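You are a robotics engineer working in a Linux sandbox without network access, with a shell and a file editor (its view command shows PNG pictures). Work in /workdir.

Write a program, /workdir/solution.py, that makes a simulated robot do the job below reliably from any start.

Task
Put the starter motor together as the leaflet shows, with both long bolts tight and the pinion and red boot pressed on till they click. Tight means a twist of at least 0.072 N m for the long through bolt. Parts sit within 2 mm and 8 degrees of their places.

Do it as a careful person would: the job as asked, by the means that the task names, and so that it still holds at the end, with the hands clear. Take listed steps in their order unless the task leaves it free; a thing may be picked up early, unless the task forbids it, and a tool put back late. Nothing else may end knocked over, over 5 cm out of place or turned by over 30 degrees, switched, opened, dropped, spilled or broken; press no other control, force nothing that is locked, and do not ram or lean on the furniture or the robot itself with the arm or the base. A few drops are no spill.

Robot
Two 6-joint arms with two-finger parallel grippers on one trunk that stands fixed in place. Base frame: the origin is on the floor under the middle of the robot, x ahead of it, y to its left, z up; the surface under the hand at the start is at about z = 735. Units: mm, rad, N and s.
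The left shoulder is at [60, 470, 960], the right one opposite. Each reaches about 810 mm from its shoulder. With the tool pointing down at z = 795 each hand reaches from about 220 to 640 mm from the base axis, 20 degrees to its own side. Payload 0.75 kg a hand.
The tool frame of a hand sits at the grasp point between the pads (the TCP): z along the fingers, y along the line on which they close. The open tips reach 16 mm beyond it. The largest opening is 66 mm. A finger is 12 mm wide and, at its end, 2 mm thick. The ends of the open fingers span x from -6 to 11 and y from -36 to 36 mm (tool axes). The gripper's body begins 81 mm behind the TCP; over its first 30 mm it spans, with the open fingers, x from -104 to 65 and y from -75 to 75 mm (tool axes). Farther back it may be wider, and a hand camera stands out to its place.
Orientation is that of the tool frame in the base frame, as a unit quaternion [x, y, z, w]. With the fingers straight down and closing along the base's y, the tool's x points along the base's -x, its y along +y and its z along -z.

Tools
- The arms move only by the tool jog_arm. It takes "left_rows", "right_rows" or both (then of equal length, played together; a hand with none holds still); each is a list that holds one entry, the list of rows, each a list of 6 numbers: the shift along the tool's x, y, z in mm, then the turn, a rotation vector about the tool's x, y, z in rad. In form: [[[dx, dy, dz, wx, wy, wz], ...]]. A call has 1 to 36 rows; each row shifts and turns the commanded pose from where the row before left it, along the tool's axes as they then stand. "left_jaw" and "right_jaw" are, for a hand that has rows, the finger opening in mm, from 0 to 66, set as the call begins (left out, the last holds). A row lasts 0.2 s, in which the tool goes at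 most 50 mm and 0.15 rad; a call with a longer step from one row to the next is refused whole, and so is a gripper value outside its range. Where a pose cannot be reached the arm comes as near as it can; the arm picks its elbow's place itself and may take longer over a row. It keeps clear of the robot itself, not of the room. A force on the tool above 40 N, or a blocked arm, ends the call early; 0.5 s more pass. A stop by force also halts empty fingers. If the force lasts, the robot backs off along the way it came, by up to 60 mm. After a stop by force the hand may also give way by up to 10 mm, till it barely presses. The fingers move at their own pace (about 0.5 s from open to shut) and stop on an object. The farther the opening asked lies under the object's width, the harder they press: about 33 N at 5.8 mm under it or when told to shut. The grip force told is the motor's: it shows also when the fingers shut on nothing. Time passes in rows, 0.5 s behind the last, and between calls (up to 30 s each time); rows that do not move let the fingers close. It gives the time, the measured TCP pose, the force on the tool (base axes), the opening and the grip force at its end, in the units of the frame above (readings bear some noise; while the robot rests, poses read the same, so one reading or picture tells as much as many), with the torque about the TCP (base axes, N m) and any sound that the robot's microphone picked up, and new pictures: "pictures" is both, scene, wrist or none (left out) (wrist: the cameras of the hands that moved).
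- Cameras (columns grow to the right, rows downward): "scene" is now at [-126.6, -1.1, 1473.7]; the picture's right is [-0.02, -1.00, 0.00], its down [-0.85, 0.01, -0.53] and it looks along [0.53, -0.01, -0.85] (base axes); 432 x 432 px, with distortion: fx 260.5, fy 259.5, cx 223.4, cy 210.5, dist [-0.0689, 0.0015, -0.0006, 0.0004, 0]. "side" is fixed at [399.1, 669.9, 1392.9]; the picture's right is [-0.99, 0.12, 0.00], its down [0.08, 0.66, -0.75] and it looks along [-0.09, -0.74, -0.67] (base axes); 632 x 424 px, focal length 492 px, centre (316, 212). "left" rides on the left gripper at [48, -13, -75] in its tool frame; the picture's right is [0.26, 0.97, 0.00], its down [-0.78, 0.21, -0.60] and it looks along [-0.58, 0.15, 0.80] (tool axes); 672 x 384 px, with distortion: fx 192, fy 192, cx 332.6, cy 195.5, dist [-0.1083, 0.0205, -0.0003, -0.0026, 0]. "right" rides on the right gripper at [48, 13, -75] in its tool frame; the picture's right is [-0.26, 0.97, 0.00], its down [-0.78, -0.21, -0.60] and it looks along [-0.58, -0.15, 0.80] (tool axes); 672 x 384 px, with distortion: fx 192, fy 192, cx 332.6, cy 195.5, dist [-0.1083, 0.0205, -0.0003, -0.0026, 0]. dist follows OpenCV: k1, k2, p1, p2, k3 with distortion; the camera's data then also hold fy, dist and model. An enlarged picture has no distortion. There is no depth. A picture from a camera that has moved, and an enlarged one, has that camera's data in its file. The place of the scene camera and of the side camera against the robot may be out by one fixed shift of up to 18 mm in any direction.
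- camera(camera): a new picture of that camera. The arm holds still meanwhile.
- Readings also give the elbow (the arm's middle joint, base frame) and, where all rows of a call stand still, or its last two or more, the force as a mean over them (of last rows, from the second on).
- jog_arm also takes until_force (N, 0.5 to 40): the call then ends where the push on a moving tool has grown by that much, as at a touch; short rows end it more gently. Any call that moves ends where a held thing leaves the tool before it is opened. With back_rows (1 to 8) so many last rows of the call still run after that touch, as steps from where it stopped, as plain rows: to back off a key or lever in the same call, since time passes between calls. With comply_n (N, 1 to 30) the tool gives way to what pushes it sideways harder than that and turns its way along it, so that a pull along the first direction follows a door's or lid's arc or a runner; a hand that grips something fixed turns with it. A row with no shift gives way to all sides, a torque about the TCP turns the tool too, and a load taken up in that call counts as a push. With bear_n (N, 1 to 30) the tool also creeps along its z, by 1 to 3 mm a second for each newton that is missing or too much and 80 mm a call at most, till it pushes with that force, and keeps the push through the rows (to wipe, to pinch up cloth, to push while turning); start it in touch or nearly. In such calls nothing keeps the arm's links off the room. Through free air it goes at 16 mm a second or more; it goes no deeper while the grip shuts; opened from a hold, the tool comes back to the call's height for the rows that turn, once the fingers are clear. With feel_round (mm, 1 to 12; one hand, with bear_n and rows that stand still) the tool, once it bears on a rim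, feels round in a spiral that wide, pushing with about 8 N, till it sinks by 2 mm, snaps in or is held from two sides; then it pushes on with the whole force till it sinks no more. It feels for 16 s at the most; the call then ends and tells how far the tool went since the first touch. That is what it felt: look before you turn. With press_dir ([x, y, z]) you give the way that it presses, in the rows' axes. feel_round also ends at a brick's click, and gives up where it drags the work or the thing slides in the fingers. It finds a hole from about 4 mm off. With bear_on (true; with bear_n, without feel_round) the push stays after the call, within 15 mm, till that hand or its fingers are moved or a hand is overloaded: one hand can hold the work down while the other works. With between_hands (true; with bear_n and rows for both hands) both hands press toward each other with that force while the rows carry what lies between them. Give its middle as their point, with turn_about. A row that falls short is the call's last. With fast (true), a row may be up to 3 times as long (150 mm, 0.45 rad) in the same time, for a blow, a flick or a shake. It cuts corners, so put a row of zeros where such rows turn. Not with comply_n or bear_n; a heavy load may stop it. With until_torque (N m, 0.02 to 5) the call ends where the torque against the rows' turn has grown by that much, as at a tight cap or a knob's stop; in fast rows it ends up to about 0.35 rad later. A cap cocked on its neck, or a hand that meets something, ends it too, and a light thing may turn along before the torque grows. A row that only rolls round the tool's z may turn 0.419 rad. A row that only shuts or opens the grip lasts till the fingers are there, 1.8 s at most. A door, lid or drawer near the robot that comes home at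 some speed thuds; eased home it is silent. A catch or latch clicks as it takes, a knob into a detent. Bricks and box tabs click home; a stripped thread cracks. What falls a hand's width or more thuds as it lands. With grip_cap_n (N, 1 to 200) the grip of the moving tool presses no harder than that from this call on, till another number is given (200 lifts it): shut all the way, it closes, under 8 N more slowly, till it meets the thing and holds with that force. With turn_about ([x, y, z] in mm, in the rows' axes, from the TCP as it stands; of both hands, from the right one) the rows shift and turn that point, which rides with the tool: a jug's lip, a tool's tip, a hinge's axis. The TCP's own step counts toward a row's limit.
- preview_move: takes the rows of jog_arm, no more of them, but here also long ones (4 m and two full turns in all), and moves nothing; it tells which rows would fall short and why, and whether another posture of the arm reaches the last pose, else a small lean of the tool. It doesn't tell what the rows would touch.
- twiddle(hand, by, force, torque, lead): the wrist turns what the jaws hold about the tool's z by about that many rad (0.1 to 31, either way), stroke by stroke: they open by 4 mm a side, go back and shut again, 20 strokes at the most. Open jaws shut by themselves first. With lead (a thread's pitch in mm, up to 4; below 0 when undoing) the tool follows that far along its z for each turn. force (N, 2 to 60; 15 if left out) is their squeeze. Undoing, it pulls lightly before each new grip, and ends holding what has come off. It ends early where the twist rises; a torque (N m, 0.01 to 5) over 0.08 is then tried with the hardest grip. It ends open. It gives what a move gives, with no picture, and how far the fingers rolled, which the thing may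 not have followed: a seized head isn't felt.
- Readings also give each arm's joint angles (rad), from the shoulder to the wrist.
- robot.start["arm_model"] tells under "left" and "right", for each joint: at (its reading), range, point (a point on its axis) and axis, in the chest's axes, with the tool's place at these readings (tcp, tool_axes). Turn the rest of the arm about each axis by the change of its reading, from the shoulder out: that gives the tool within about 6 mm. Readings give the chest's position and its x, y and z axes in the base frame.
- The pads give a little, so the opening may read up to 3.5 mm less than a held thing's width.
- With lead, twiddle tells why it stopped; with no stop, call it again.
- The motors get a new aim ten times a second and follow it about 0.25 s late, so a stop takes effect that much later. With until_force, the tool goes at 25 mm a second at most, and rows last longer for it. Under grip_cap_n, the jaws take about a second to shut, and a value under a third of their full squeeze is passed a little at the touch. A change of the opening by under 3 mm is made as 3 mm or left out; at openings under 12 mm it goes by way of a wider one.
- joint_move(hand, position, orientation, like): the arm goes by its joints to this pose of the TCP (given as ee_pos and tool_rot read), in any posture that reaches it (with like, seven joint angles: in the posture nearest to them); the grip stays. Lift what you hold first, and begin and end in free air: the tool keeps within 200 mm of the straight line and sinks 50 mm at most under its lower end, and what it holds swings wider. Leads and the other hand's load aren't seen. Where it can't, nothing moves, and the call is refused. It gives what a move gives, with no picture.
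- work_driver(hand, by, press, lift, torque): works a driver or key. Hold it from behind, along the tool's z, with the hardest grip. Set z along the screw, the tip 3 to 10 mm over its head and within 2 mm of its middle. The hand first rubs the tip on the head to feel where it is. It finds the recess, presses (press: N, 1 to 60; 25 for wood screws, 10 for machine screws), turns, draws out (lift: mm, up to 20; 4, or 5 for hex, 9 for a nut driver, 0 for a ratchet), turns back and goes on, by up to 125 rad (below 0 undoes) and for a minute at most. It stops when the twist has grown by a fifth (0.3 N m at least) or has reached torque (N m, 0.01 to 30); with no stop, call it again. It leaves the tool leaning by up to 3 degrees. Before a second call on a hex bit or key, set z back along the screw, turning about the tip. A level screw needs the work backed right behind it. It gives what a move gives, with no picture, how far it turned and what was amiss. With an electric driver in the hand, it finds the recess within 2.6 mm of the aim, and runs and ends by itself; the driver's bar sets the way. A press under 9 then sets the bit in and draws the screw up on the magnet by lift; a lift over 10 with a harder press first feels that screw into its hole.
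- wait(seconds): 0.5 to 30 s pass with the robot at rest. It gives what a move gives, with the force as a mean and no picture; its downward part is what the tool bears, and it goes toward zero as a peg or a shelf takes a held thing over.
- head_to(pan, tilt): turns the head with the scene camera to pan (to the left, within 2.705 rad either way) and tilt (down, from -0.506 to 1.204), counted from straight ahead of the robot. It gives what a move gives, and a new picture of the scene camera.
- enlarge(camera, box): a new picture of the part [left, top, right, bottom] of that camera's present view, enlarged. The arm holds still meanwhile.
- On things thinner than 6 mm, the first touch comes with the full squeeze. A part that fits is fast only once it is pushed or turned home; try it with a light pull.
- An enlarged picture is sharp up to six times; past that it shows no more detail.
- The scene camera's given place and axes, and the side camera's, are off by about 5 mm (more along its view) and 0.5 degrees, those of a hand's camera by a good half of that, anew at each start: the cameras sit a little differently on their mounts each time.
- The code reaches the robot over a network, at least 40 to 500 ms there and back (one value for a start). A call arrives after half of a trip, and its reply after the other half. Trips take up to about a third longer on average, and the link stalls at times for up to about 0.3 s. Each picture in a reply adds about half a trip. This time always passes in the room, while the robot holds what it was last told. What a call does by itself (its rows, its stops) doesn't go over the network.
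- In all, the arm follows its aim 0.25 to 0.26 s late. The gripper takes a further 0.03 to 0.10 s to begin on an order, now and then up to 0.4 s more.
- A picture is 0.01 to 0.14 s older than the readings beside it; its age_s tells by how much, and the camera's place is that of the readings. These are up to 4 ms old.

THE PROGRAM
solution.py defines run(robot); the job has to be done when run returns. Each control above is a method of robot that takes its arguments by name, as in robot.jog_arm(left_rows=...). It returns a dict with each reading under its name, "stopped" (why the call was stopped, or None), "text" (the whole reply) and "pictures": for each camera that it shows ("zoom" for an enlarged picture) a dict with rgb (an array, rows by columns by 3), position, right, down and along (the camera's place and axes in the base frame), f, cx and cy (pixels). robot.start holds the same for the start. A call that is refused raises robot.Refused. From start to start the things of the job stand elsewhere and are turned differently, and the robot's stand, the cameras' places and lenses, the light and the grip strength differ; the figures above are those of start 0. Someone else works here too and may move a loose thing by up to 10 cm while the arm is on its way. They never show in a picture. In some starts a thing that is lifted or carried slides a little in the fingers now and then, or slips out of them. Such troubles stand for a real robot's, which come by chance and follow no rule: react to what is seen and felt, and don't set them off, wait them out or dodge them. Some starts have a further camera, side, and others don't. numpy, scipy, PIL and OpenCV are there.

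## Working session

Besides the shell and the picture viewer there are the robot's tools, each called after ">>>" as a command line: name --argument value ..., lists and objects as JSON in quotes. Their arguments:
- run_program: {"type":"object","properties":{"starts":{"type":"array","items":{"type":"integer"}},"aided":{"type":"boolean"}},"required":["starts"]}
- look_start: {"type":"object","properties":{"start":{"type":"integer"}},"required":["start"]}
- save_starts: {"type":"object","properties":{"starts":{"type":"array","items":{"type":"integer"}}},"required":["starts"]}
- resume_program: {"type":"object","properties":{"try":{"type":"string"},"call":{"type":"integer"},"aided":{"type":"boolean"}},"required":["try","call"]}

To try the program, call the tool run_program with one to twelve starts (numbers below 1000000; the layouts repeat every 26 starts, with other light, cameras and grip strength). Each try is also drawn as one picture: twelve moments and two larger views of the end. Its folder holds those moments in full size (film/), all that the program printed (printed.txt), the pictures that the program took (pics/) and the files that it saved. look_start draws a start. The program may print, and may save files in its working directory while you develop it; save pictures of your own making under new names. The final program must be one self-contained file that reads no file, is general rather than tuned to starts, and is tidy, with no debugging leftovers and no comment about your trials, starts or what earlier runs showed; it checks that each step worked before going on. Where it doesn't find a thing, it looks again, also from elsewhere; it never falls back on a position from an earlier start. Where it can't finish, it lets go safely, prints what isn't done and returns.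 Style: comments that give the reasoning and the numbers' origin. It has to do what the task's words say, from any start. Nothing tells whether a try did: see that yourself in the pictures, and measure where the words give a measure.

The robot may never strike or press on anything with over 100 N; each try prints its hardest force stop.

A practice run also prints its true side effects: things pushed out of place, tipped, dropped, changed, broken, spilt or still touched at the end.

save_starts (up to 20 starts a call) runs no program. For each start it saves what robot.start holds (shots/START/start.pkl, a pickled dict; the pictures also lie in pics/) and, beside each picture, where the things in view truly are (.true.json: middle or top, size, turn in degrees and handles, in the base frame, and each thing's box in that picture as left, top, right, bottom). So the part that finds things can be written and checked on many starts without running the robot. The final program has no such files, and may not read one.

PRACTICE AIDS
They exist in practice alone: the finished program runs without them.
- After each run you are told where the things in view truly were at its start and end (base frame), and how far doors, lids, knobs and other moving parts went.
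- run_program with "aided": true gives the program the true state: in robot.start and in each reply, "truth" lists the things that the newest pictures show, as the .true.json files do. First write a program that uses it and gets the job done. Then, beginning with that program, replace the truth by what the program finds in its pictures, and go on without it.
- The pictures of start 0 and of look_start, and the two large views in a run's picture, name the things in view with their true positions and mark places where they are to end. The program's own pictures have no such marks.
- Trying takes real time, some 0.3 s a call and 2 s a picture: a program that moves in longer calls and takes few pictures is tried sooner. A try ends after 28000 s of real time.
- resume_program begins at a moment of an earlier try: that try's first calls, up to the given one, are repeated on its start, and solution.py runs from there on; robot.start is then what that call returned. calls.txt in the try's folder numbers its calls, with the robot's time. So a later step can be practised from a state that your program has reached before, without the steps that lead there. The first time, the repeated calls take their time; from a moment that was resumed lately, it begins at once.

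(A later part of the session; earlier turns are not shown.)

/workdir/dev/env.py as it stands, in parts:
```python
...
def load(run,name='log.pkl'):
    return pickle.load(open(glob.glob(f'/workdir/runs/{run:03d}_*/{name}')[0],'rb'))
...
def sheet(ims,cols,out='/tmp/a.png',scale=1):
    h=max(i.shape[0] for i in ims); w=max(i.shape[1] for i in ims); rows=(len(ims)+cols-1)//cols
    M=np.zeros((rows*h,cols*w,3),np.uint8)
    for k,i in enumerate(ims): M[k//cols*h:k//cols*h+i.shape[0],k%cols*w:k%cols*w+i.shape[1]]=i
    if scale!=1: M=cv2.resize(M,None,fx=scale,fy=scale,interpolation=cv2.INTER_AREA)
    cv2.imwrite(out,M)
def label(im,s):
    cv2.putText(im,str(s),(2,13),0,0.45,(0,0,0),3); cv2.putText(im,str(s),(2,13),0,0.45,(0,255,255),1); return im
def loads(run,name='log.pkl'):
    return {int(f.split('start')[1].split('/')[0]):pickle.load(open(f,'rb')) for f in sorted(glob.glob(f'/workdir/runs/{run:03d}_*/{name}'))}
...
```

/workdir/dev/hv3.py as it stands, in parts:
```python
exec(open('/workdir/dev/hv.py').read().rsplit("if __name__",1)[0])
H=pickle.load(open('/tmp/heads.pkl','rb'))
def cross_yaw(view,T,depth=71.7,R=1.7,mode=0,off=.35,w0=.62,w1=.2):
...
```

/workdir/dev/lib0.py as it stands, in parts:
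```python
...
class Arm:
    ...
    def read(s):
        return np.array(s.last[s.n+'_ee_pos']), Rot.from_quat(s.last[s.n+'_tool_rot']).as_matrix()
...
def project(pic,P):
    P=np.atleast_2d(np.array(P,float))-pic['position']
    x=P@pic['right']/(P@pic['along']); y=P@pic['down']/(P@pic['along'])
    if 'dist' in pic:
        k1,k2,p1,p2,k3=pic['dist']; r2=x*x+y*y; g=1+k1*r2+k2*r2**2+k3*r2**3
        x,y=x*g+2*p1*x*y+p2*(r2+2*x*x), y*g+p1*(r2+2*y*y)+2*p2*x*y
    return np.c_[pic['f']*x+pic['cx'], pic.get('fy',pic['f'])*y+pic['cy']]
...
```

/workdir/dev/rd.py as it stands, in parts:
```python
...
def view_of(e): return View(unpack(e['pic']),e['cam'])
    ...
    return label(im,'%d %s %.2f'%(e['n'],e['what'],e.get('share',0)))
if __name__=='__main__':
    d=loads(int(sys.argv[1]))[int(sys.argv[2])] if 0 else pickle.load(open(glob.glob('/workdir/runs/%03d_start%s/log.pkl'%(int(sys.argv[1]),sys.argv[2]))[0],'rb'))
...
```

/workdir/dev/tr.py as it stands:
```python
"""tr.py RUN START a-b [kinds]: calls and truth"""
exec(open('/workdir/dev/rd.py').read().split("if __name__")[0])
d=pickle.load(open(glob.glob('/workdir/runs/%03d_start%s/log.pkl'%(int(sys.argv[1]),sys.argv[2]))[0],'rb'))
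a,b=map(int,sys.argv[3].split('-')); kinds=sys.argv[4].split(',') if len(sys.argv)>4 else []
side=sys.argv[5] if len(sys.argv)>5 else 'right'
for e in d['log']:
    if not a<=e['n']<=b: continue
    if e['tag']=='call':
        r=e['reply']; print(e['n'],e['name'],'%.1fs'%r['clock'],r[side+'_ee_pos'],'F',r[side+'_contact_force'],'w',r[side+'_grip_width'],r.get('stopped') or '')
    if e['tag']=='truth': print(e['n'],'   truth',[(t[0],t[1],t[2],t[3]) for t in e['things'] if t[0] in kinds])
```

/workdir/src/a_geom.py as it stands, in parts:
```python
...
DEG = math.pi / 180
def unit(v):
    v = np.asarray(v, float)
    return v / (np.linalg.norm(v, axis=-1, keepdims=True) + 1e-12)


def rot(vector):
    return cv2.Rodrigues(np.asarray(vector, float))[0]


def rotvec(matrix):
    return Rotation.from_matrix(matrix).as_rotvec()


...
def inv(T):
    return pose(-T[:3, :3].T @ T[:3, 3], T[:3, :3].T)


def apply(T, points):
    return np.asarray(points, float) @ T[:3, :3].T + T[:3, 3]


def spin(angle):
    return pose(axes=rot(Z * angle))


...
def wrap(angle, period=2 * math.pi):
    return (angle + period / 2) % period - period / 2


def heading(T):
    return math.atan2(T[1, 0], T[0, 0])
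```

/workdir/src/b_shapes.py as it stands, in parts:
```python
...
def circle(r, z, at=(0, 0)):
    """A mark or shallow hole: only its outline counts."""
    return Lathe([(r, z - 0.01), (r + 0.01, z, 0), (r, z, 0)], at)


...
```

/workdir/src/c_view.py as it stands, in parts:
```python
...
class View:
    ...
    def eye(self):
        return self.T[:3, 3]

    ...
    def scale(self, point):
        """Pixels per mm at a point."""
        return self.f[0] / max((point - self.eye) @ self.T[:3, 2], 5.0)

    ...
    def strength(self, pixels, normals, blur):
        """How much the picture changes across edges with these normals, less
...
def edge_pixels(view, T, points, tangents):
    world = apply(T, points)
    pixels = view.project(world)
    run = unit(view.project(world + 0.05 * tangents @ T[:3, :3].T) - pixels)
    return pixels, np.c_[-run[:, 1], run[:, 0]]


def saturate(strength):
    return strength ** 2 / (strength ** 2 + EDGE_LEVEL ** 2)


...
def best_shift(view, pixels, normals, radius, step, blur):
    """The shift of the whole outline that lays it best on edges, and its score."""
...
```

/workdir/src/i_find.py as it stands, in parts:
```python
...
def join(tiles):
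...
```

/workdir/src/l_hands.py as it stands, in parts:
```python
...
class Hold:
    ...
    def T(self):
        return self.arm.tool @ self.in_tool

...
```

```bash
cd /workdir; ls -d runs/04[5-9]* runs/05[0-9]* | tr '\n' ' '; ls dev; for r in 051 052 053 054 055; do for d in runs/${r}_*; do echo "== $d"; head -c 1500 $d/printed.txt; done; done
```

```text
runs/045_start2 runs/046_start2 runs/047_start16 runs/047_start26 runs/047_start27 runs/047_start29 runs/047_start32 runs/047_start39 runs/048_start27 runs/049_start27 runs/050_start27 runs/051_start27 runs/052_start27 runs/053_start27 runs/054_start27 runs/055_start27 runs/056_start1 runs/056_start32 runs/056_start39 runs/056_start8 runs/057_start26 runs/058_start26 runs/059_start10 runs/059_start20 runs/059_start24 runs/059_start29 runs/059_start8 runs/059_start9 a1.py
a2.py
a3.py
aim.py
an5.py
bias.py
bo.py
br.py
bt.py
build.sh
env.py
err0.pkl
errm.py
f1.py
f2.py
f3.py
f4.py
fing.py
hand.py
hand2.py
helpers.py
hv.py
hv2.py
hv3.py
last.py
layouts.py
lib0.py
mont.py
mount.py
p2.py
p3.py
p4.py
parts.py
pb.py
pl.py
plat.py
plat2.py
r1.py
r2.py
rd.py
reach.py
refine.py
s0.py
sc.py
scale.py
shape.py
show.py
t1.py
t2.py
t3.py
t4.py
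t5.py
t6.py
t7.py
t8.py
th.py
tr.py
x1.py
x2.py
x3.py
== runs/051_start27
level 74.57003712706398 th143 z788 m374,-141,72
undone th267 z789 m376,-138,71
S 0.04 True  w7.9 d4.66 F2 th170 z788 m376,-138,69 751
W 0.1 False  w7.8 d0.79 F10 th215 z788 m376,-138,69 760
S 0.04 True  w7.8 d4.97 F2 th129 z788 m376,-138,69 771
W 0.1 False  w7.9 d0.79 F12 th144 z788 m376,-138,68 783
S 0.04 True  w7.4 d0.06 F-0 th137 z788 m376,-138,69 795
W 0.095 False  w7.7 d0.79 F11 th150 z788 m376,-138,69 804
S 0.04 True  w7.4 d0.09 F-0 th141 z788 m376,-138,69 816
W 0.09 False  w7.7 d0.79 F14 th150 z788 m376,-138,69 826
S 0.04 True  w7.4 d0.06 F-0 th138 z788 m375,-138,69 840
W 0.085 False  w7.8 d0.79 F9 th146 z788 m376,-138,68 849
S 0.04 True  w7.4 d0.06 F0 th134 z788 m376,-138,68 861
W 0.08 True  w7.7 d0.28 F2 th144 z788 m376,-139,68 873
W 0.08 True  w7.8 d0.29 F2 th157 z788 m376,-139,68 885
other
S 0.04 True  w7.8 d0.62 F1 th152 z788 m376,-139,69 907
W 0.1 True  w7.8 d0.63 F4 th181 z788 m376,-140,68 916
W 0.1 False  w7.9 d0.79 F8 th183 z788 m378,-142,62 925
S 0.04 True  w7.7 d0.06 F2 th180 z788 m379,-142,62 935
W 0.1 False  w7.4  w7.7 d0.79 F12 th183 z788 m380,-144,59 954
S 0.04 True  w7.4 d0.03 F4 th183 z788 m380,-144,59 964
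W 0.095 False  w7.7 d0.79 F8 th185 z788 m381,-144,57 973
S 0.04 True  w7.4 d0.05 F2 th185 z788 m381,-144,57 986
W 0.09 False  w7.7 d0.79 F9 th187 z788 m382,-145,54 996
S 0.04 True  w7.3 d0.12 F3 th188 z788 m382,-145,54 1006
W 0.085 False  w7.4  w7.7 d0.79 F10 th190 z788 m382,-146,52 1026
S 0.04 True  w7.4 d0.17 F2 th190 z788 m382,-146,52 1039
W 0.08 == runs/052_start27
a w7.7 143: 158/t11/F-2,1,-8/z1.0 167/t11/F-1,2,-8/z1.0 170/t11/F1,1,-14/z0.9 rel 170 back 170 m+1
b w7.7 140: 143/t5/F-2,3,-10/z1.0 145/t11/F-0,3,-11/z1.0 148/t6/F0,6,-12/z1.2 rel 148 back 148 m+0
c w7.3 141: 152/t11/F-0,5,-9/z2.2 153/t5/F1,6,-10/z2.1 156/t10/F2,3,-13/z1.9 rel 156 back 156 m-1
d w7.7 144: 148/t7/F-1,1,-3/z1.0 157/t10/F-0,2,-2/z1.0 162/t6/F2,6,-2/z1.0 rel 162 back 162 m+1
e w7.7 143: 146/t8/F0,1,-4/z1.0 148/t8/F-3,-0,-6/z0.9 149/t9/F1,-1,-2/z1.1 rel 149 back 149 m+0
f w7.7 143: 156/t6/F3,-2,-8/z1.3 164/t8/F-1,-2,-10/z1.1 167/t5/F-1,-2,-12/z1.1 rel 167 back 167 m+0
g w7.7 139: 142/t10/F-0,-2,-8/z0.9 150/t9/F-0,2,-12/z0.9 155/t6/F-0,2,-12/z0.8 rel 155 back 155 m-2
h w7.7 143: 146/t6/F-1,-0,0/z1.6 149/t9/F-1,-0,0/z1.6 151/t5/F-1,-1,1/z2.0 rel 151 back 151 m-4
== runs/053_start27
cal x1.5 95: | 0.02F d28 th123 | 0.03F d7 th128 | 0.04F d7 th134 | 0.05F d32 th143 | 0.06- d34 th159 | 0.07F d18 th162 | 0.08F d24 th167
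x3.5 151: 164 169 170 proof 0.08- d11 th172 m-20
x3.5 fast 144: 169 170 175 proof 0.08- d11 th175 m-22
x5.5 140: 146 167 171 proof 0.08- d11 th172 m-24
x2 143: 152 174 177 proof 0.08- d11 th177 m-25
x3.5 p22 138: 151 175 179 proof 0.08- d11 th181 m-27
== runs/054_start27
A 151(w7.8) 155(w8.0) 159(w7.4) L 161(w7.6) g26 m-17 1192.0
slow 169(w7.8) 173(w7.9) g25 m-12 1225.0
p28 191(w7.9) 193(w7.9) L 193(w7.8) g25 m-12 1257.0
long L 193(w7.6) 194(w7.7) g23 m-13 1290.7
shutroll 194(w7.9) 194(w7.8) 193(w7.7) g25 m-8 1315.2
x5 195(w7.8) 196(w7.6) g24 m-9 1339.0
A 196(w7.8) 195(w7.4) g25 m-9 1357.7
== runs/055_start27
22 14 0.04 slipped  w7.9 d1.45 F3 z0.9 th149 m76 
22 14 0.04 held  w8.0 d0.04 F2 z0.8 th151 m76 
22 28 0 None  w8.0 d0.69 F23 z1.2 th185 m77 
22 28 0 None  w8.0 d0.69 F24 z1.2 th189 m77 
22 28 0 None  w8.0 d0.69 F24 z1.4 th192 m77 
200 10 0 None  w7.7 d0.79 F6 z0.9 th198 m77 
200 10 0 None  w7.7 d0.79 F4 z1.1 th201 m77 
200 10 0.07 held  w7.4 d0.03 F2 z1.7 th201 m77 
200 28 0 None  w7.7 d0.69 F22 z1.3 th207 m77 
200 28 0 None  w7.4 d0.69 F28 z1.6 th207 m76 
22 14 0.04 held  w7.4 d0.27 F1 z1.6 th134 m77 
22 14 0.04 held  w8.0 d0.03 F4 z1.6 th132 m77 
22 28 0 None  w7.4 d0.69 F27 z1.6 th152 m76 
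22 28 0 None  w7.6 d0.69 F25 z1.7 th155 m76 
22 28 0 None  w8.0 d0.70 F24 z0.9 th173 m76 
200 10 0 None  w7.7 d0.79 F3 z0.8 th180 m75 
200 10 0 None  w7.4 d0.80 F8 z1.7 th181 m75 
200 10 0.07 held  w7.4 d0.25 F3 z1.4 th181 m75 
```

```bash
cd /workdir; for r in 047 048 049 050; do d=runs/${r}_start27; echo "== $d"; ls $d; head -c 1800 $d/printed.txt; head -3 $d/calls.txt | cut -c1-200; done; tail -42 runs/053_start27/solution.py
```

```text
== runs/047_start27
calls.txt
film
film.png
log.pkl
pics
printed.txt
solution.py
Setback: the right arm stopped: stopped in row 1 (right hand): the held thing left the tool; the commanded pose is now the measured one.
Setback: the right arm stopped: stopped in row 1 (right hand): the held thing left the tool; the commanded pose is now the measured one.
Setback: the right arm stopped: stopped in row 1 (right hand): the held thing left the tool; the commanded pose is now the measured one.
Setback: the right arm stopped: stopped in row 1 (right hand): the held thing left the tool; the commanded pose is now the measured one.
Setback: the right arm stopped: stopped in row 1 (right hand): the held thing left the tool; the commanded pose is now the measured one.
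Setback: the right arm stopped: stopped in row 1 (right hand): the held thing left the tool; the commanded pose is now the measured one.
Setback: the right arm stopped: stopped in row 1 (right hand): the held thing left the tool; the commanded pose is now the measured one.
GAVE UP tightening the bolts the right arm stopped: stopped in row 1 (right hand): the held thing left the tool; the commanded pose is now the measured one
cpu 207
1 0.8 s joint_move
2 5.7 s jog_arm
3 6.5 s joint_move
== runs/048_start27
calls.txt
film
film.png
log.pkl
pics
printed.txt
solution.py
level 74.56181010534488
x3.0 h1.9 w7.4 | x2.2 h2.1 w7.4 | x0.3 h2.6 w7.1 | x-1.0 h2.6 w0.0 | 
x3.6 h1.3 w7.9 | x1.5 h1.4 w7.7 | x0.9 h1.3 w7.3 | x-0.7 h1.8 w7.3 | 
x3.2 h1.4 w7.7 | x2.5 h0.8 w7.9 | x0.4 h0.8 w7.6 | x-0.8 h0.8 w7.3 | 
x3.3 h1.0 w7.9 6 6 -1 4 2 9 6 9 9 2 4 5 6 6 w7.8 dz-0.2 [-1.1 -2.  11.6] yaw -0.4
x1.9 h1.0 w7.7 6 6 10 10 12 9 4 6 8 1 6 4 5 4 w7.8 dz-0.2 [ 0.8 -2.1 17. ] yaw -2.9
Traceback (most recent call last):
  File "solution.py", line 2418, in run
    arm.roll(.12); t.append('%d'%round(arm.twist*100))
    ~~~~~~~~^^^^^
  File "solution.py", line 780, in roll
    self.send([[0, 0, 0, 0, 0, step]] * count)
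    ~~~~~~~~~^^^^^^^^^^^^^^^^^^^^^^^^^^^^^^^^^
  File "solution.py", line 709, in send
    raise Trouble(f"the {self.side} arm stopped: {self.reply['stopped'] or 'out of reach'}")
<run_path>.Trouble: the right arm stopped: stopped in row 1 (right hand): the held thing left the tool; the commanded pose is now the measured one

1 0.8 s joint_move
2 5.7 s jog_arm
3 6.5 s joint_move
== runs/049_start27
calls.txt
film
film.png
log.pkl
pics
printed.txt
solution.py
air 0.02@0.1 - d0.38 t-1 | air 0.035@0.1 - d0.39 t-2 | air 0.03@0.3 - d1.17 t-5 | air 0.05@0.3 - d1.19 t-2 | 
level 74.68960144467655
GRIP 2 0.8 th143 m71 w7.9 z0.9
None@-0.2 - d-2.40 t-4 th11 m71 w7.9 z0.5
GRIP 2.5 0.8 th11 m71 w7.7 z0.8
0.03@0.08 - d1.74 t0 th111 m71 w7.7 z0.6
0.05@0.08 row 4  d0.25 t-6 th126 m71 w7.7 z0.4
0.07@0.08 row 3  d0.08 t-12 th130 m71 w7.7 z0.5
GRIP 2.5 0.8 th130 m72 w7.9 z0.6
0.09@0.08 - d0.79 t3 th143 m72 w7.8 z0.5
0.11@0.08 LOST d0.68 t-3 th144 m73 w0.0 z0.4
0.13@0.08 - d0.79 t2 th144 m73 w0.0 z0.9
 run
    release(); grip(3.5,.8)
               ~~~~^^^^^^^^
  File "solution.py", line 2422, in grip
    arm.set_jaw(0,rows=1,grip_cap_n=200); arm.bear(14); print('GRIP',x,h,theta())
    ~~~~~~~~~~~^^^^^^^^^^^^^^^^^^^^^^^^^
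  File "solution.py", line 783, in set_jaw
    self.send([[0] * 6] * rows, **{f"{self.side}_jaw": opening}, **options)
    ~~~~~~~~~^^^^^^^^^^^^^^^^^^^^^^^^^^^^^^^^^^^^^^^^^^^^^^^^^^^^^^^^^^^^^^
  File "solution.py", line 709, in send
    raise Trouble(f"the {self.side} arm stopped: {self.reply['stopped'] or 'out of reach'}")
<run_path>.Trouble: the right arm stopped: stopped in row 1 (right hand): the held thing left the tool; the commanded pose is now the measured one

1 0.8 s joint_move
2 5.7 s jog_arm
3 6.5 s joint_move
== runs/050_start27
calls.txt
film
film.png
log.pkl
pics
printed.txt
solution.py
level 74.51726217093767
0.004 1 -2/4 -4/4 0/8 0/8 0/15 -2/24
GRIP 3.5 0.8 th143 m72 w7.7 z1.2
0.004 1 1/0 2/0 5/3 2/5 3/8 5/11 4/23 4/22 4/26 5/26 3/29 0/41 3/41 4/42
th145 m72 w7.7 z1.2
0 1 -2/1 2/1 4/1 1/1
0.004 4 5/23 6/35 2/49 2/63 3/85 5/97 4/114 6/128
th152 m72 w7.8 z1.1
0 1 1/0 4/0 6/0
0.015 4 2/63 9/123 6/182 10/238 13/298 8/363
th173 m73 w7.8 z1.1
['left_wrist_torque: [0.01, -0.01, 0.02]', 'right_wrist_torque: [0.14, -0.11, 0.09]']
0 4 3/3
['left_mean force: [-0.21, 0.02, 0.01]', 'right_mean force: [-1.19, -1.59, 8.56]']
GRIP 3.5 0.8 th173 m73 w7.8 z1.2
-0.004 4 -7/-6 -7/-28
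th172 m73 w7.8 z1.2
-0.03 3 -10/-83
-0.004 4 -8/-20 -5/-35
th169 m73 w7.8 z1.1
-0.03 3 -13/-86
-0.004 4 -6/-23 -4/-42
th161 m72 w7.8 z1.2
-0.03 3 -11/-87
-0.004 4 -9/-12 -7/-32
th154 m72 w7.8 z1.2
-0.03 3 -7/-97
-0.004 4 -7/-17 -11/-32
th147 m72 w7.8 z1.2
-0.03 3 -7/-87
-0.004 4 -6/-17 -9/-31
th141 m72 w7.8 z1.2
-0.03 3 -6/-91
-0.004 4 -7/-17 -11/-30
th135 m72 w7.8 z1.1
1 0.8 s joint_move
2 5.7 s jog_arm
3 6.5 s joint_move
    for p,s in zip(job.room.parts,S['parts']): vars(p).update(s)
    job.room.board=S['board']; job.room.walls+= [Hull(c,False) for c in S['walls']]; job.room.clutter=S['clutter']; job.home=S.get('home')
    T,f,c,dist,shape=S['scene']; job.scene=View(dict(rgb=np.zeros(shape,np.uint8),f=f[0],fy=f[1],cx=c[0],cy=c[1],dist=dist),T)
    if S['hold']:
        h=S['hold']; H=job.arms[h['arm']].hold=Hold.__new__(Hold); vars(H).update(h['rest'],arm=job.arms[h['arm']],part=job.room.parts[h['part']],grasp=Grasp(*h['grasp']))
    return robot,job
def run(robot):
    robot,job=resume_job(robot,'047_start27',665)
    try:
        arm=job.arms[1]; bolts=[p for p in job.fitted if p.kind is BOLT]; bolt=bolts[1]
        arm.bear(0); arm.set_jaw(16,rows=1); job.room.lift_clear(arm)
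        def theta():
            r=robot._r.camera(camera=arm.side); tr=r['truth']; tr=tr['things'] if isinstance(tr,dict) else tr
            b=min((t for t in tr if 'bolt' in t['name']),key=lambda t:np.linalg.norm(np.array(t['centre'])-bolt.centre)); m=[t for t in tr if 'cover' in t['name']][0]
            return (m['yaw']-b['yaw'])%360
        arm,axes,level=job.reach_over(bolt)
        def grip(x,h,roll,push):
            arm.roll(roll-arm.rolled); job.take_head(arm,bolt,axes@rot(Z*(roll-WOUND_BACK)),level,WRING._replace(off_axis=x,height=h,least_width=7)); arm.bear(push)
        def release(): arm.bear(0); arm.set_jaw(16,rows=1)
        def reset(to):
            t=theta()
            for k in range(2):
                if t>to+7:
                    grip(3.5,.8,-.2,10); arm.roll(-(t-to)*DEG,.05); release(); arm.go(up(5)@arm.tool); t=theta()
            return t
        def until(a,pace,thr):
            r=arm.rolled
            try: arm.roll(a,pace,until_torque=thr); f='-'
            except Stopped as s: f='F' if 'torque' in str(s) else 'L'
            return '%s%s d%.0f th%.0f'%(thr,f,(arm.rolled-r)/DEG,theta())
        for x in (1.5,):
            o='cal x%.1f %.0f:'%(x,reset(95))
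            for thr in (.02,.03,.04,.05,.06,.07,.08):
                grip(x,.8,-2.8,10); o+=' | '+until(.6,.018,thr); release()
            print(o)
        for name,x,push,pace,a in (('x3.5',3.5,14,.025,.8),('x3.5 fast',3.5,14,.15,.8),('x5.5',5.5,14,.05,.6),('x2',2,14,.05,.8),('x3.5 p22',3.5,22,.05,.8)):
            o='%s %.0f:'%(name,reset(138))
            for k in range(3):
                grip(x,.8,-2.8,push); arm.roll(a,pace); o+=' %.0f'%theta(); release()
            grip(3.5,.8,-2.8,push); o+=' proof '+until(.2,.02,.08); release(); arm.go(up(5)@arm.tool); print(o,'m%.0f'%(heading(job.bracket.T)/DEG))
    except Exception as e: print(traceback.format_exc()[-700:])
    save(robot)
```

```bash
cd /workdir; for r in 047 056 059 060; do ls -la --time-style=full-iso runs/${r}_start*/{log.pkl,solution.py} | awk '{print substr($7,1,5),$9}' | sed 's/runs.//' | paste - - ; done; for d in runs/059_* runs/047_*; do echo $d $(tail -1 $d/calls.txt); done; nproc; ps aux --sort=-%cpu | head -5 | cut -c1-150
```

```text
04:47 047_start16/log.pkl	02:58 047_start16/solution.py
03:25 047_start26/log.pkl	02:58 047_start26/solution.py
03:37 047_start27/log.pkl	02:58 047_start27/solution.py
03:11 047_start29/log.pkl	02:58 047_start29/solution.py
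03:57 047_start32/log.pkl	02:58 047_start32/solution.py
03:55 047_start39/log.pkl	02:58 047_start39/solution.py
09:16 056_start1/log.pkl	09:12 056_start1/solution.py
09:34 056_start32/log.pkl	09:12 056_start32/solution.py
09:52 056_start39/log.pkl	09:12 056_start39/solution.py
09:19 056_start8/log.pkl	09:12 056_start8/solution.py
10:50 059_start10/log.pkl	10:24 059_start10/solution.py
10:53 059_start20/log.pkl	10:24 059_start20/solution.py
11:29 059_start24/log.pkl	10:24 059_start24/solution.py
12:13 059_start29/log.pkl	10:24 059_start29/solution.py
12:13 059_start8/log.pkl	10:24 059_start8/solution.py
10:48 059_start9/log.pkl	10:24 059_start9/solution.py
13:08 060_start29/log.pkl	12:42 060_start29/solution.py
13:06 060_start33/log.pkl	12:42 060_start33/solution.py
13:42 060_start43/log.pkl	12:42 060_start43/solution.py
12:42 060_start65/solution.py	
runs/059_start10 620 1347.9 s jog_arm
runs/059_start20 966 1648.1 s jog_arm
runs/059_start24 1109 1894.7 s jog_arm
runs/059_start29 1267 2345.8 s jog_arm
runs/059_start8 1682 3018.9 s jog_arm
runs/059_start9 579 1179.4 s jog_arm
runs/047_start16 1501 2514.9 s jog_arm
runs/047_start26 919 1405.1 s jog_arm
runs/047_start27 843 1410.1 s jog_arm
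runs/047_start29 344 734.4 s jog_arm
runs/047_start32 1022 1916.7 s jog_arm
runs/047_start39 1138 1953.3 s jog_arm
2
USER       PID %CPU %MEM    VSZ   RSS TTY      STAT START   TIME COMMAND
agent     6874  5.0  0.0   5652  2932 ?        S    16:30   0:00 bash /dev/fd/3
root         1  0.3  0.3  66024 13964 ?        S<Ll 01:43   2:43 /process_api --firecracker-init --addr 0.0.0.0:2024 --max-ws-buffer-size 32768 --bloc
root      6676  0.1  0.0      0     0 ?        I    16:26   0:00 [kdamond.0]
```

```bash
cd /workdir; cat > /tmp/q.py <<'E'
exec(open('/workdir/dev/rd.py').read().split("if __name__")[0])
def show(run,s):
    d=pickle.load(open('/workdir/runs/%03d_start%d/log.pkl'%(run,s),'rb'))
    g=None
    for e in d['log']:
        if e['tag']=='note' and e['kind']=='through bolt' and 'state' in e and e['what'] in('shut','lower','stroke'):
            S=e['state']; 
            if e['what']=='shut': g=[a['read'] for a in S['arms']]; continue
            if e['what']=='lower' and e['h']<3:
                k=S['hold']['arm']; R=S['arms'][k]['read'][:3,:3]@g[k][:3,:3].T; br=S['parts'][0]['T']; b=S['board']
                print(run,s,e['n'],'insert: th %.0f'%((heading(br)-heading(b)-rotvec(R)[2])/DEG%360),'y %.0f'%apply(inv(br),S['arms'][k]['read'][:3,3])[1])
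            if e['what']=='stroke' and run==47: print('   ',e['n'],{k:v for k,v in e.items() if k in('turned','ended','twist','y')})
show(61,29); show(61,35); show(47,27)
E
python3 /tmp/q.py | cut -c1-170
```

```text
61 29 440 insert: th 20 y 17
61 29 478 insert: th 16 y -51
61 29 479 insert: th 16 y -50
61 35 492 insert: th 41 y 41
61 35 548 insert: th 359 y -27
47 27 419 insert: th 330 y 32
47 27 420 insert: th 330 y 32
47 27 459 insert: th 331 y -36
```

```bash
cd /workdir; cat > dev/tq.py <<'E'
"""tq.py RUN: wrist torque about the tool axis at the end of each stroke's roll calls"""
exec(open('/workdir/dev/rd.py').read().split("if __name__")[0])
for run in sys.argv[1:]:
  for s,d in loads(int(run)).items():
    L=d['log']; R={.3:[],.05:[],.01:[]}; sq=[]
    for i,e in enumerate(L):
        if e['tag']=='note' and e['what']=='stroke':
            calls=[c for c in L[max(0,i-6):i] if c['tag']=='call'][-(2 if e['twist']==.01 else 1):]
            side=min(('left','right'),key=lambda k:calls[-1]['reply'][k+'_grip_width'])
            for c in calls:
                r=c['reply']; z=Rotation.from_quat(r[side+'_tool_rot']).as_matrix()[:,2]
                R[e['twist']].append(-np.dot(r[side+'_wrist_torque'],z)); sq.append(r[side+'_grip_force'])
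    if not sq: continue
    print(run,s,'grip %.1f'%np.median(sq))
    for k,v in R.items(): print('   ',k,'mean %.3f sd %.3f'%(np.mean(v),np.std(v)),' '.join('%d'%round(100*x) for x in v))
E
python3 dev/tq.py 60 61 | cut -c1-260
```

```text
60 43 grip 32.9
    0.3 mean 0.054 sd 0.034 11 13 8 7 3 3 5 3 4 7 0 1 6 5
    0.05 mean 0.098 sd 0.030 4 11 12 11 11
    0.01 mean 0.130 sd 0.022 10 10 12 15 13 14 12 16 12 17
61 29 grip 23.0
    0.3 mean 0.056 sd 0.038 2 4 4 2 1 2 2 13 10 11 3 5 6 9
    0.05 mean 0.097 sd 0.011 9 11 9 8 11
    0.01 mean 0.101 sd 0.028 12 5 6 11 7 13 12 13 6 7 10 10 11 16 13 14 13 6 11 11 9 11 7 10 12 14 11 11 14 7 9 8 9 13 11 11 4 8
61 34 grip 32.9
    0.3 mean 0.054 sd 0.068 27 0 -1 0 5 2 5 8 3 11 9 4 2 3
    0.05 mean 0.119 sd 0.030 4 15 11 14 14 7 9 13 14 15 13 15 14 9 13 10 12
    0.01 mean 0.133 sd 0.041 9 5 4 10 18 6 11 11 14 7 11 13 22 16 5 11 15 16 14 17 6 16 8 15 19 18 12 8 18 12 13 19 12 19 17 17 14 13 12 15 17 16 10 15 13 14 16 18 16 12 13 11
61 35 grip 33.0
    0.3 mean 0.015 sd 0.013 1 2 3 3 2 1 2 1 1 1 1 -1 0 5
    0.05 mean 0.117 sd 0.035 6 13 14 17 8 12
    0.01 mean 0.103 sd 0.030 11 7 8 10 11 15 12 7 12 17 7 12 5 10 9 14 8 10
61 65 grip 33.0
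    0.3 mean 0.025 sd 0.033 -2 2 3 6 2 9 1 6 1 1 -2 7 3 -2
    0.05 mean 0.126 sd 0.046 7 11 13 16 6 18 17
    0.01 mean 0.131 sd 0.024 16 16 16 16 13 11 11 13 9 14 10 13
```

```bash
cd /workdir; cat > dev/ca.py <<'E'
"""ca.py: cross angle readings against truth"""
exec(open('/workdir/dev/rd.py').read().split("if __name__")[0])
def heads(runs=(60,61)):
    out=[]
    for run in runs:
        for s,d in loads(run).items():
            L=d['log']
            for i,e in enumerate(L):
                if e['tag']=='note' and e['what']=='head':
                    tr=[x for x in L[max(0,i-3):i] if x['tag']=='truth']
                    if not tr: continue
                    top=apply(e['T'],Z*37); B=[t for t in tr[-1]['things'] if t[0]=='bolt']
                    if not B: continue
                    b=min(B,key=lambda t:np.linalg.norm(np.array(t[1])-top))
                    out.append((s,e,(b[2]-heading(e['T'])/DEG)%90))
    return out
def patch(v,T,z,r=5.5,n=110):
    x,y=np.meshgrid(np.linspace(-r,r,n),np.linspace(r,-r,n)); px=v.project(apply(T,np.stack([x,y,0*x+z],-1))).astype(np.float32)
    return cv2.remap(v.rgb[...,::-1],px[...,0],px[...,1],cv2.INTER_CUBIC)
if __name__=='__main__':
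    H=heads(); pickle.dump(H,open('/tmp/heads.pkl','wb'))
    for s in sorted({h[0] for h in H}):
        print(s,' '.join('%d'%wrap(e['angle']-t,90) for k,e,t in H if k==s))
    ims=[label(patch(view_of(e),e['T'],72.5),'%d %d'%(e['n'],wrap(e['angle']-t,90))) for k,e,t in H if k==34]+[label(patch(view_of(e),e['T'],72.5),'%d %d'%(k,wrap(e['angle']-t,90))) for k,e,t in H if k!=34][::3]
    sheet(ims[:72],12)
E
rm -f /tmp/a.png; python3 dev/ca.py
```

```text
29 -3 -7 -3 6 0 1 3 -7 2 4 -28 5 0 0 3 -6 2 -1 -5 0 0 0 1 -2 -6 1 -2
34 0 33 -3 4 -3 -44 -7 -6 7 6 -3 -43 -34 -31 -15 0 0 -1 2 -6 0 4 0 1 -7 -1 -3 -2 -35 -4 -22 -3 44 5 0 -1 -1 -41 -2 0 -7 -13 0 0 1 -8 2 -3
35 4 2 0 0 -17 -36 -3 -5 0 3 0 33 -1 2 5 0 -3 0
43 0 1 4 -2 3 3 -4 -14 -4 2 1 -1 -1
65 0 0 -19 -30 -1 -1 3 -2 0 6 4 2 0 4 -2 -2
```

View /tmp/a.png

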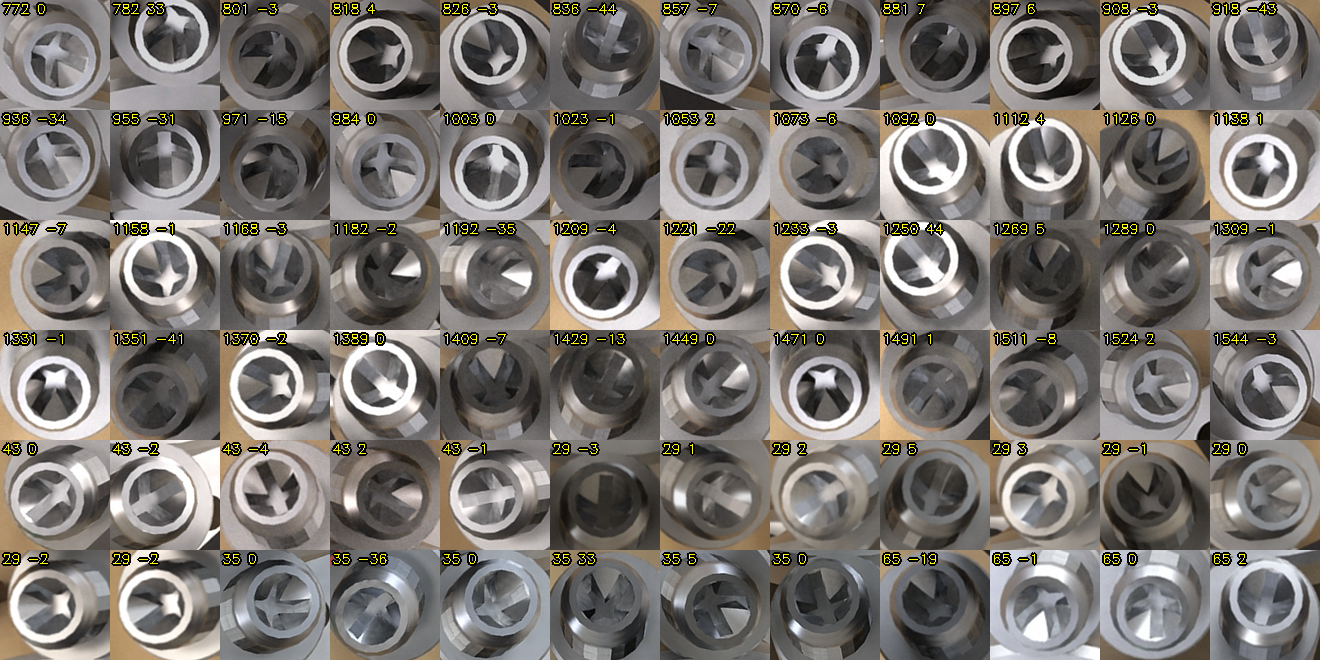

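```bash
cd /workdir; cat > /tmp/q.py <<'E'
exec(open('/workdir/dev/ca.py').read().split("if __name__=='__main__':\n    H=")[0])
H=pickle.load(open('/tmp/heads.pkl','rb'))
ims=[]
for k,e,t in H[::7][:15]:
    v=view_of(e); T=e['T']@spin(t*DEG); eye=apply(inv(T),v.eye)-Z*74
    im=patch(v,T,74,4.5,288)
    for r in (2.86,3.63): cv2.circle(im,(144,144),int(r*32),(0,255,0),1)
    ims.append(label(im,'%d %d az%.0f el%.0f %.0fpx'%(k,e['n'],math.atan2(eye[1],eye[0])/DEG,math.acos(unit(eye)[2])/DEG,v.scale(apply(T,Z*74)))))
sheet(ims,5)
E
rm -f /tmp/a.png; python3 /tmp/q.py
```

```text
(no output)
```

View /tmp/a.png

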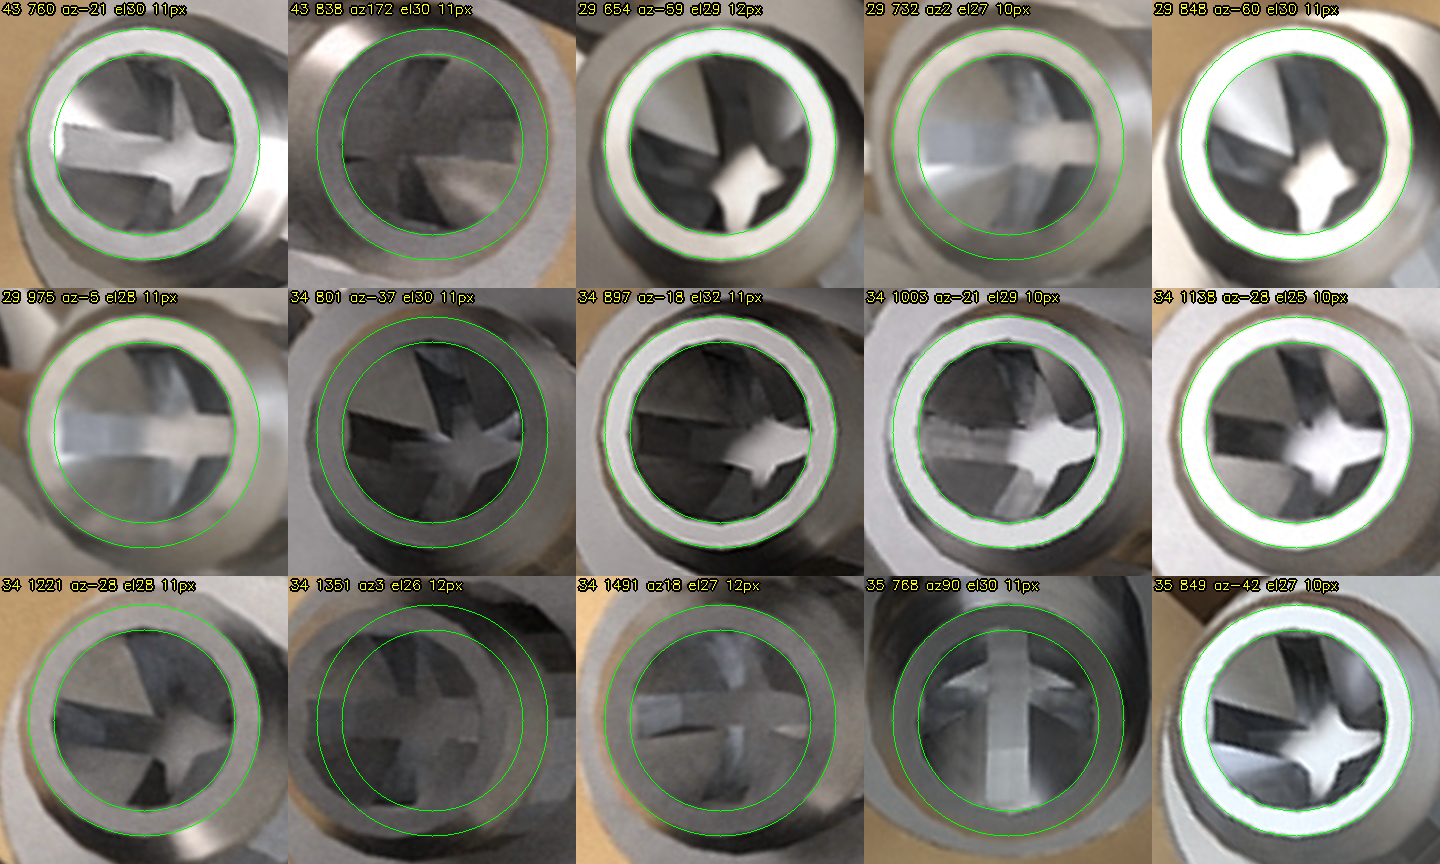

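```bash
cd /workdir; cat > /tmp/q.py <<'E'
exec(open('/workdir/dev/ca.py').read().split("if __name__=='__main__':\n    H=")[0])
H=pickle.load(open('/tmp/heads.pkl','rb')); V=[(view_of(e),e['T'],t*DEG) for k,e,t in H]
def lines(segs,n=10):
    P=[];D=[]
    for a,b in segs:
        a,b=np.array(a,float),np.array(b,float)
        for m in (1,-1):
            for k in range(4):
                R=rot(Z*k*90*DEG)@np.diag([1,m,1]); s=(np.arange(n)+.5)/n
                P.append((a+np.outer(s,b-a))@R.T); D.append(np.tile(unit(R@(b-a)),(n,1)))
    return np.vstack(P),np.vstack(D)
def score(v,T,P,D,blur=1.0):
    px,nm=edge_pixels(v,T,P,D); return saturate(v.strength(px[:,None],nm,blur)).mean()
best=[]
for w in (.55,.62,.7,.78):
    for zc in (72.0,72.2,72.4,72.6,72.8):
        for zt in (73.8,74,74.2):
            P,D=lines([((w,w,zc),(2.79,w,zt))]); best.append((np.mean([score(v,T@spin(t),P,D) for v,T,t in V[::2]]),w,zc,zt))
print(sorted(best)[-5:])
w=sorted(best)[-1][1]; best=[]
for zf in (71.2,71.4,71.6,71.8,72,72.2):
    for r1 in (1.2,1.5,1.8,2.1):
        P,D=lines([((w,w,zf),(r1,w,zf))],5); P2,D2=lines([((r1,w,zf),(2.79,w,74))])
        best.append((np.mean([score(v,T@spin(t),P,D) for v,T,t in V[::2]]).round(3),np.mean([score(v,T@spin(t),P2,D2) for v,T,t in V[::2]]).round(3),zf,r1))
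print(sorted(best)[-4:]); print(sorted(best,key=lambda b:b[1])[-4:])
E
python3 /tmp/q.py | sed 's/np.float..//g'
```

```text
[((0.51386523), 0.62, 72.0, 73.8), ((0.5196413), 0.7, 72.2, 73.8), ((0.5284055), 0.7, 72.0, 74.2), ((0.53956753), 0.7, 72.0, 73.8), ((0.5450236), 0.7, 72.0, 74)]
[((0.386), (0.472), 72, 1.2), ((0.396), (0.38), 72.2, 1.8), ((0.401), (0.53), 72.2, 1.2), ((0.431), (0.401), 72.2, 1.5)]
[((0.287), (0.419), 71.8, 1.8), ((0.344), (0.421), 72, 1.8), ((0.386), (0.472), 72, 1.2), ((0.401), (0.53), 72.2, 1.2)]
```

```bash
cd /workdir; cat > /tmp/q2.py <<'E'
exec(open('/tmp/q.py').read().split("best=[]")[0])
best=[]
for w in (.64,.68,.72):
    for zc in (71.6,71.8,71.9,72.0,72.1):
        for zt in (73.9,74,74.1):
            P,D=lines([((w,w,zc),(2.79,w,zt))]); best.append((np.mean([score(v,T@spin(t),P,D) for v,T,t in V[::2]]).round(3),w,zc,zt))
print(sorted(best)[-4:]); _,w,zc,zt=sorted(best)[-1]
P,D=lines([((w,w,zc),(2.79,w,zt))])
a=np.arange(32)*2*np.pi/32; RP=np.vstack([np.c_[r*np.cos(a),r*np.sin(a),74+0*a] for r in (2.86,3.63)]); RD=np.vstack([np.c_[-np.sin(a),np.cos(a),0*a]]*2)
res=[]
for (k,e,_),(v,T,t) in zip(H,V):
    out=[]
    for mode in range(3):
        S=[]
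        for ang in np.arange(0,90,1.5)*DEG:
            TT=T@spin(ang)
            if mode==0: S.append(score(v,TT,P,D))
            elif mode==1:
                px,nm=edge_pixels(v,TT,P,D); S.append(best_shift(v,px,nm,2,1,1.0)[1])
            else:
                px,nm=edge_pixels(v,TT,np.vstack([P,RP]),np.vstack([D,RD])); S.append(best_shift(v,px,nm,16,1,1.0)[1])
        out.append(wrap(np.argmax(S)*1.5-t/DEG,90))
    res.append(out+[wrap(e['angle']-t/DEG,90),e['share']])
res=np.array(res)
for m in range(4): print(m,'bad',(np.abs(res[:,m])>10).sum(),'of',len(res),'sd of good %.1f mean %.1f'%(res[np.abs(res[:,m])<=10,m].std(),res[np.abs(res[:,m])<=10,m].mean()))
print([(H[i][0],H[i][1]['n'],res[i].round(2).tolist()) for i in np.nonzero(np.abs(res[:,:3]).max(1)>10)[0]])
E
time python3 /tmp/q2.py | sed 's/np.float..//g'
```

```text
[((0.546), 0.68, 71.8, 74.1), ((0.546), 0.68, 71.9, 73.9), ((0.548), 0.68, 71.9, 74.1), ((0.549), 0.68, 71.9, 74)]
0 bad 7 of 122 sd of good 1.6 mean -0.2
1 bad 7 of 122 sd of good 1.3 mean 0.1
2 bad 0 of 122 sd of good 1.3 mean 0.2
3 bad 18 of 122 sd of good 3.6 mean -0.4
[(29, 885, [19.3, 17.8, 1.3, -1.7, 0.23]), (34, 782, [-27.12, -27.12, 5.88, 33.38, 0.22]), (34, 857, [17.71, -22.79, -0.29, -7.79, 0.37]), (34, 881, [14.44, -27.56, 0.94, 7.44, 0.4]), (34, 1147, [15.27, 18.27, 0.27, -7.23, 0.37]), (35, 793, [-16.51, -12.01, 1.49, -36.01, 0.26]), (65, 677, [15.9, 12.9, -0.6, -30.1, 0.26])]
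real	0m38.901s
user	0m30.735s
sys	0m4.367s
```

```bash
cd /workdir; rm -f /tmp/a.png; python3 dev/rd.py 61 34 619-694 motor | cut -c1-150; python3 dev/tr.py 61 34 645-668 cover left | cut -c1-150
```

```text
619 1072s motor brack [-0.5 1.2 0.0|-0.3 -0.3 -1.2] 0.50
619 1072s ear bolt z=5.30 top=0.45 [-0.3 0.1 -0.2|0.2 0.9 -0.4]
623 1087s motor brack [1.8 -0.2 -0.1|-0.6 -1.4 0.0] 0.50
630 1096s ear bolt z=10.00 top=0.37 [-0.1 -0.6 -0.2|0.1 -0.2 -0.5]
631 1096s motor brack [0.0 -0.4 0.1|0.0 -0.0 0.4] 0.49
631 1096s ear bolt z=10.00 top=0.47 [-0.0 0.0 0.0|0.3 0.3 -0.0]
633 1101s nip bolt [-0.2 -0.3 -0.1] width=7.80 820.06
635 1106s stroke bolt twist=0.30 ended=None turned=5.25 F=[3.7 -4.0 12.1] width=7.80 y=34.00
639 1112s motor brack [-0.5 0.4 0.3|-0.1 -0.2 -1.7] 0.50
639 1112s ear bolt z=9.33 top=0.46 [-0.0 -0.0 0.1|0.1 0.2 -0.1]
643 1119s nip bolt [0.3 -0.1 -0.0] width=7.80 820.06
645 1124s stroke bolt twist=0.30 ended=None turned=5.26 F=[1.8 -2.0 11.4] width=7.60 y=34.00
649 1129s motor brack [-0.6 0.8 0.3|-0.1 0.4 -1.0] 0.47
649 1129s ear bolt z=8.66 top=0.43 [0.1 0.0 0.1|-0.4 -1.3 -0.4]
651 1133s nip bolt [-0.6 0.6 0.1] width=7.80 820.06
653 1138s stroke bolt twist=0.30 ended=None turned=5.27 F=[-4.5 4.6 9.7] width=7.80 y=34.00
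657 1144s motor brack [-4.1 2.9 -0.1|0.6 0.9 -2.4] 0.14
658 1144s motor brack [-15.6 9.7 -0.2|1.1 0.9 -24.9] 0.54
659 1144s motor brack [-0.2 0.0 0.1|0.1 0.1 -0.1] 0.52
659 1144s ear bolt z=7.99 top=0.47 [0.1 -0.1 0.2|0.1 0.1 -0.2]
662 1153s nip bolt [-0.4 0.2 0.4] width=7.80 820.06
664 1158s stroke bolt twist=0.30 ended=None turned=5.27 F=[2.6 -3.5 13.1] width=7.80 y=34.00
668 1163s motor brack [4.7 -0.1 0.0|-0.1 -0.9 3.0] 0.14
669 1163s motor brack [9.7 -5.9 0.4|-0.2 0.0 -10.3] 0.54
670 1163s motor brack [-0.1 0.0 0.0|-0.1 0.0 -0.0] 0.48
670 1163s ear bolt z=7.32 top=0.46 [-0.1 0.1 0.3|-0.8 -0.3 0.1]
675 1176s nip bolt [0.7 -0.8 -2.3] width=0.00 820.06
678 1178s motor brack [3.3 2.3 -1.7|1.5 0.4 -0.2] 0.12
679 1178s motor brack [11.7 -2.5 -0.1|1.2 0.0 -12.8] 0.51
680 1178s motor brack [-0.2 -0.1 0.2|0.0 0.1 -0.3] 0.46
680 1178s ear bolt z=7.32 top=0.43 [-0.0 -0.2 0.5|0.3 0.2 -0.3]
688 1195s nip bolt [-0.2 -0.5 0.0] width=0.00 819.76
691 1197s motor brack [6.2 -3.9 -0.9|-0.9 -0.5 -7.9] 0.19
692 1197s motor brack [7.9 -5.5 0.3|-0.2 -0.5 -12.2] 0.55
693 1197s motor brack [-0.0 0.1 0.2|-0.1 -0.0 -0.1] 0.49
693 1197s ear bolt z=7.32 top=0.40 [-0.2 0.1 0.2|-0.5 1.1 0.1]
693 1197s trouble  why=the left arm cannot reach
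645 jog_arm 1124.1s [415.6, 48.6, 834.4] F [1.8, -2.0, 11.4] w 7.6 
646 jog_arm 1125.1s [414.9, 49.1, 834.5] F [-1.0, 0.4, -4.4] w 7.6 
647 jog_arm 1126.0s [415.3, 48.2, 834.3] F [4.0, -5.1, 3.1] w 15.7 
648 jog_arm 1129.2s [415.9, 48.6, 835.3] F [1.6, -2.3, 0.6] w 15.7 
649    truth [('cover', [404.0, 15.0, 822.0], -106.0, 0)]
650 jog_arm 1132.2s [415.4, 49.8, 834.5] F [-2.0, 3.2, -1.3] w 15.7 
651 jog_arm 1133.2s [415.2, 49.8, 834.7] F [-2.6, 1.9, 0.0] w 7.8 
652 jog_arm 1134.2s [415.4, 50.2, 834.6] F [0.8, -1.5, 12.8] w 7.8 
653 jog_arm 1138.4s [413.8, 50.7, 834.5] F [-4.5, 4.6, 9.7] w 7.8 
654 jog_arm 1139.4s [413.3, 50.6, 835.2] F [-4.7, 4.2, 0.1] w 7.8 
655 jog_arm 1140.7s [413.9, 50.8, 835.8] F [0.0, 0.8, -0.1] w 15.7 
656 jog_arm 1144.1s [414.0, 50.0, 835.6] F [0.9, -1.5, -0.1] w 15.7 
657    truth [('cover', [389.0, 23.0, 822.0], -132.0, 0)]
658    truth [('cover', [389.0, 23.0, 822.0], -132.0, 0)]
659    truth [('cover', [389.0, 23.0, 822.0], -132.0, 0)]
660 jog_arm 1150.5s [414.7, 50.6, 834.3] F [3.1, -3.6, 2.7] w 16.0 
661 jog_arm 1152.0s [414.5, 50.7, 834.4] F [0.2, -0.8, 1.4] w 15.7 
662 jog_arm 1153.0s [414.0, 51.2, 834.5] F [1.1, -1.0, 0.1] w 7.8 
663 jog_arm 1154.0s [414.3, 51.4, 834.6] F [-0.7, 1.2, 9.8] w 7.8 
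664 jog_arm 1158.1s [414.1, 51.4, 834.5] F [2.6, -3.5, 13.1] w 7.8 
665 jog_arm 1159.1s [414.0, 51.2, 834.3] F [2.7, -4.1, 5.8] w 7.8 
666 jog_arm 1160.1s [414.3, 50.4, 834.5] F [4.1, -4.8, 4.3] w 16.0 
667 jog_arm 1163.3s [410.2, 48.2, 835.4] F [-1.9, -1.2, 0.6] w 15.4 
668    truth [('cover', [399.0, 18.0, 822.0], -142.0, 0)]
```

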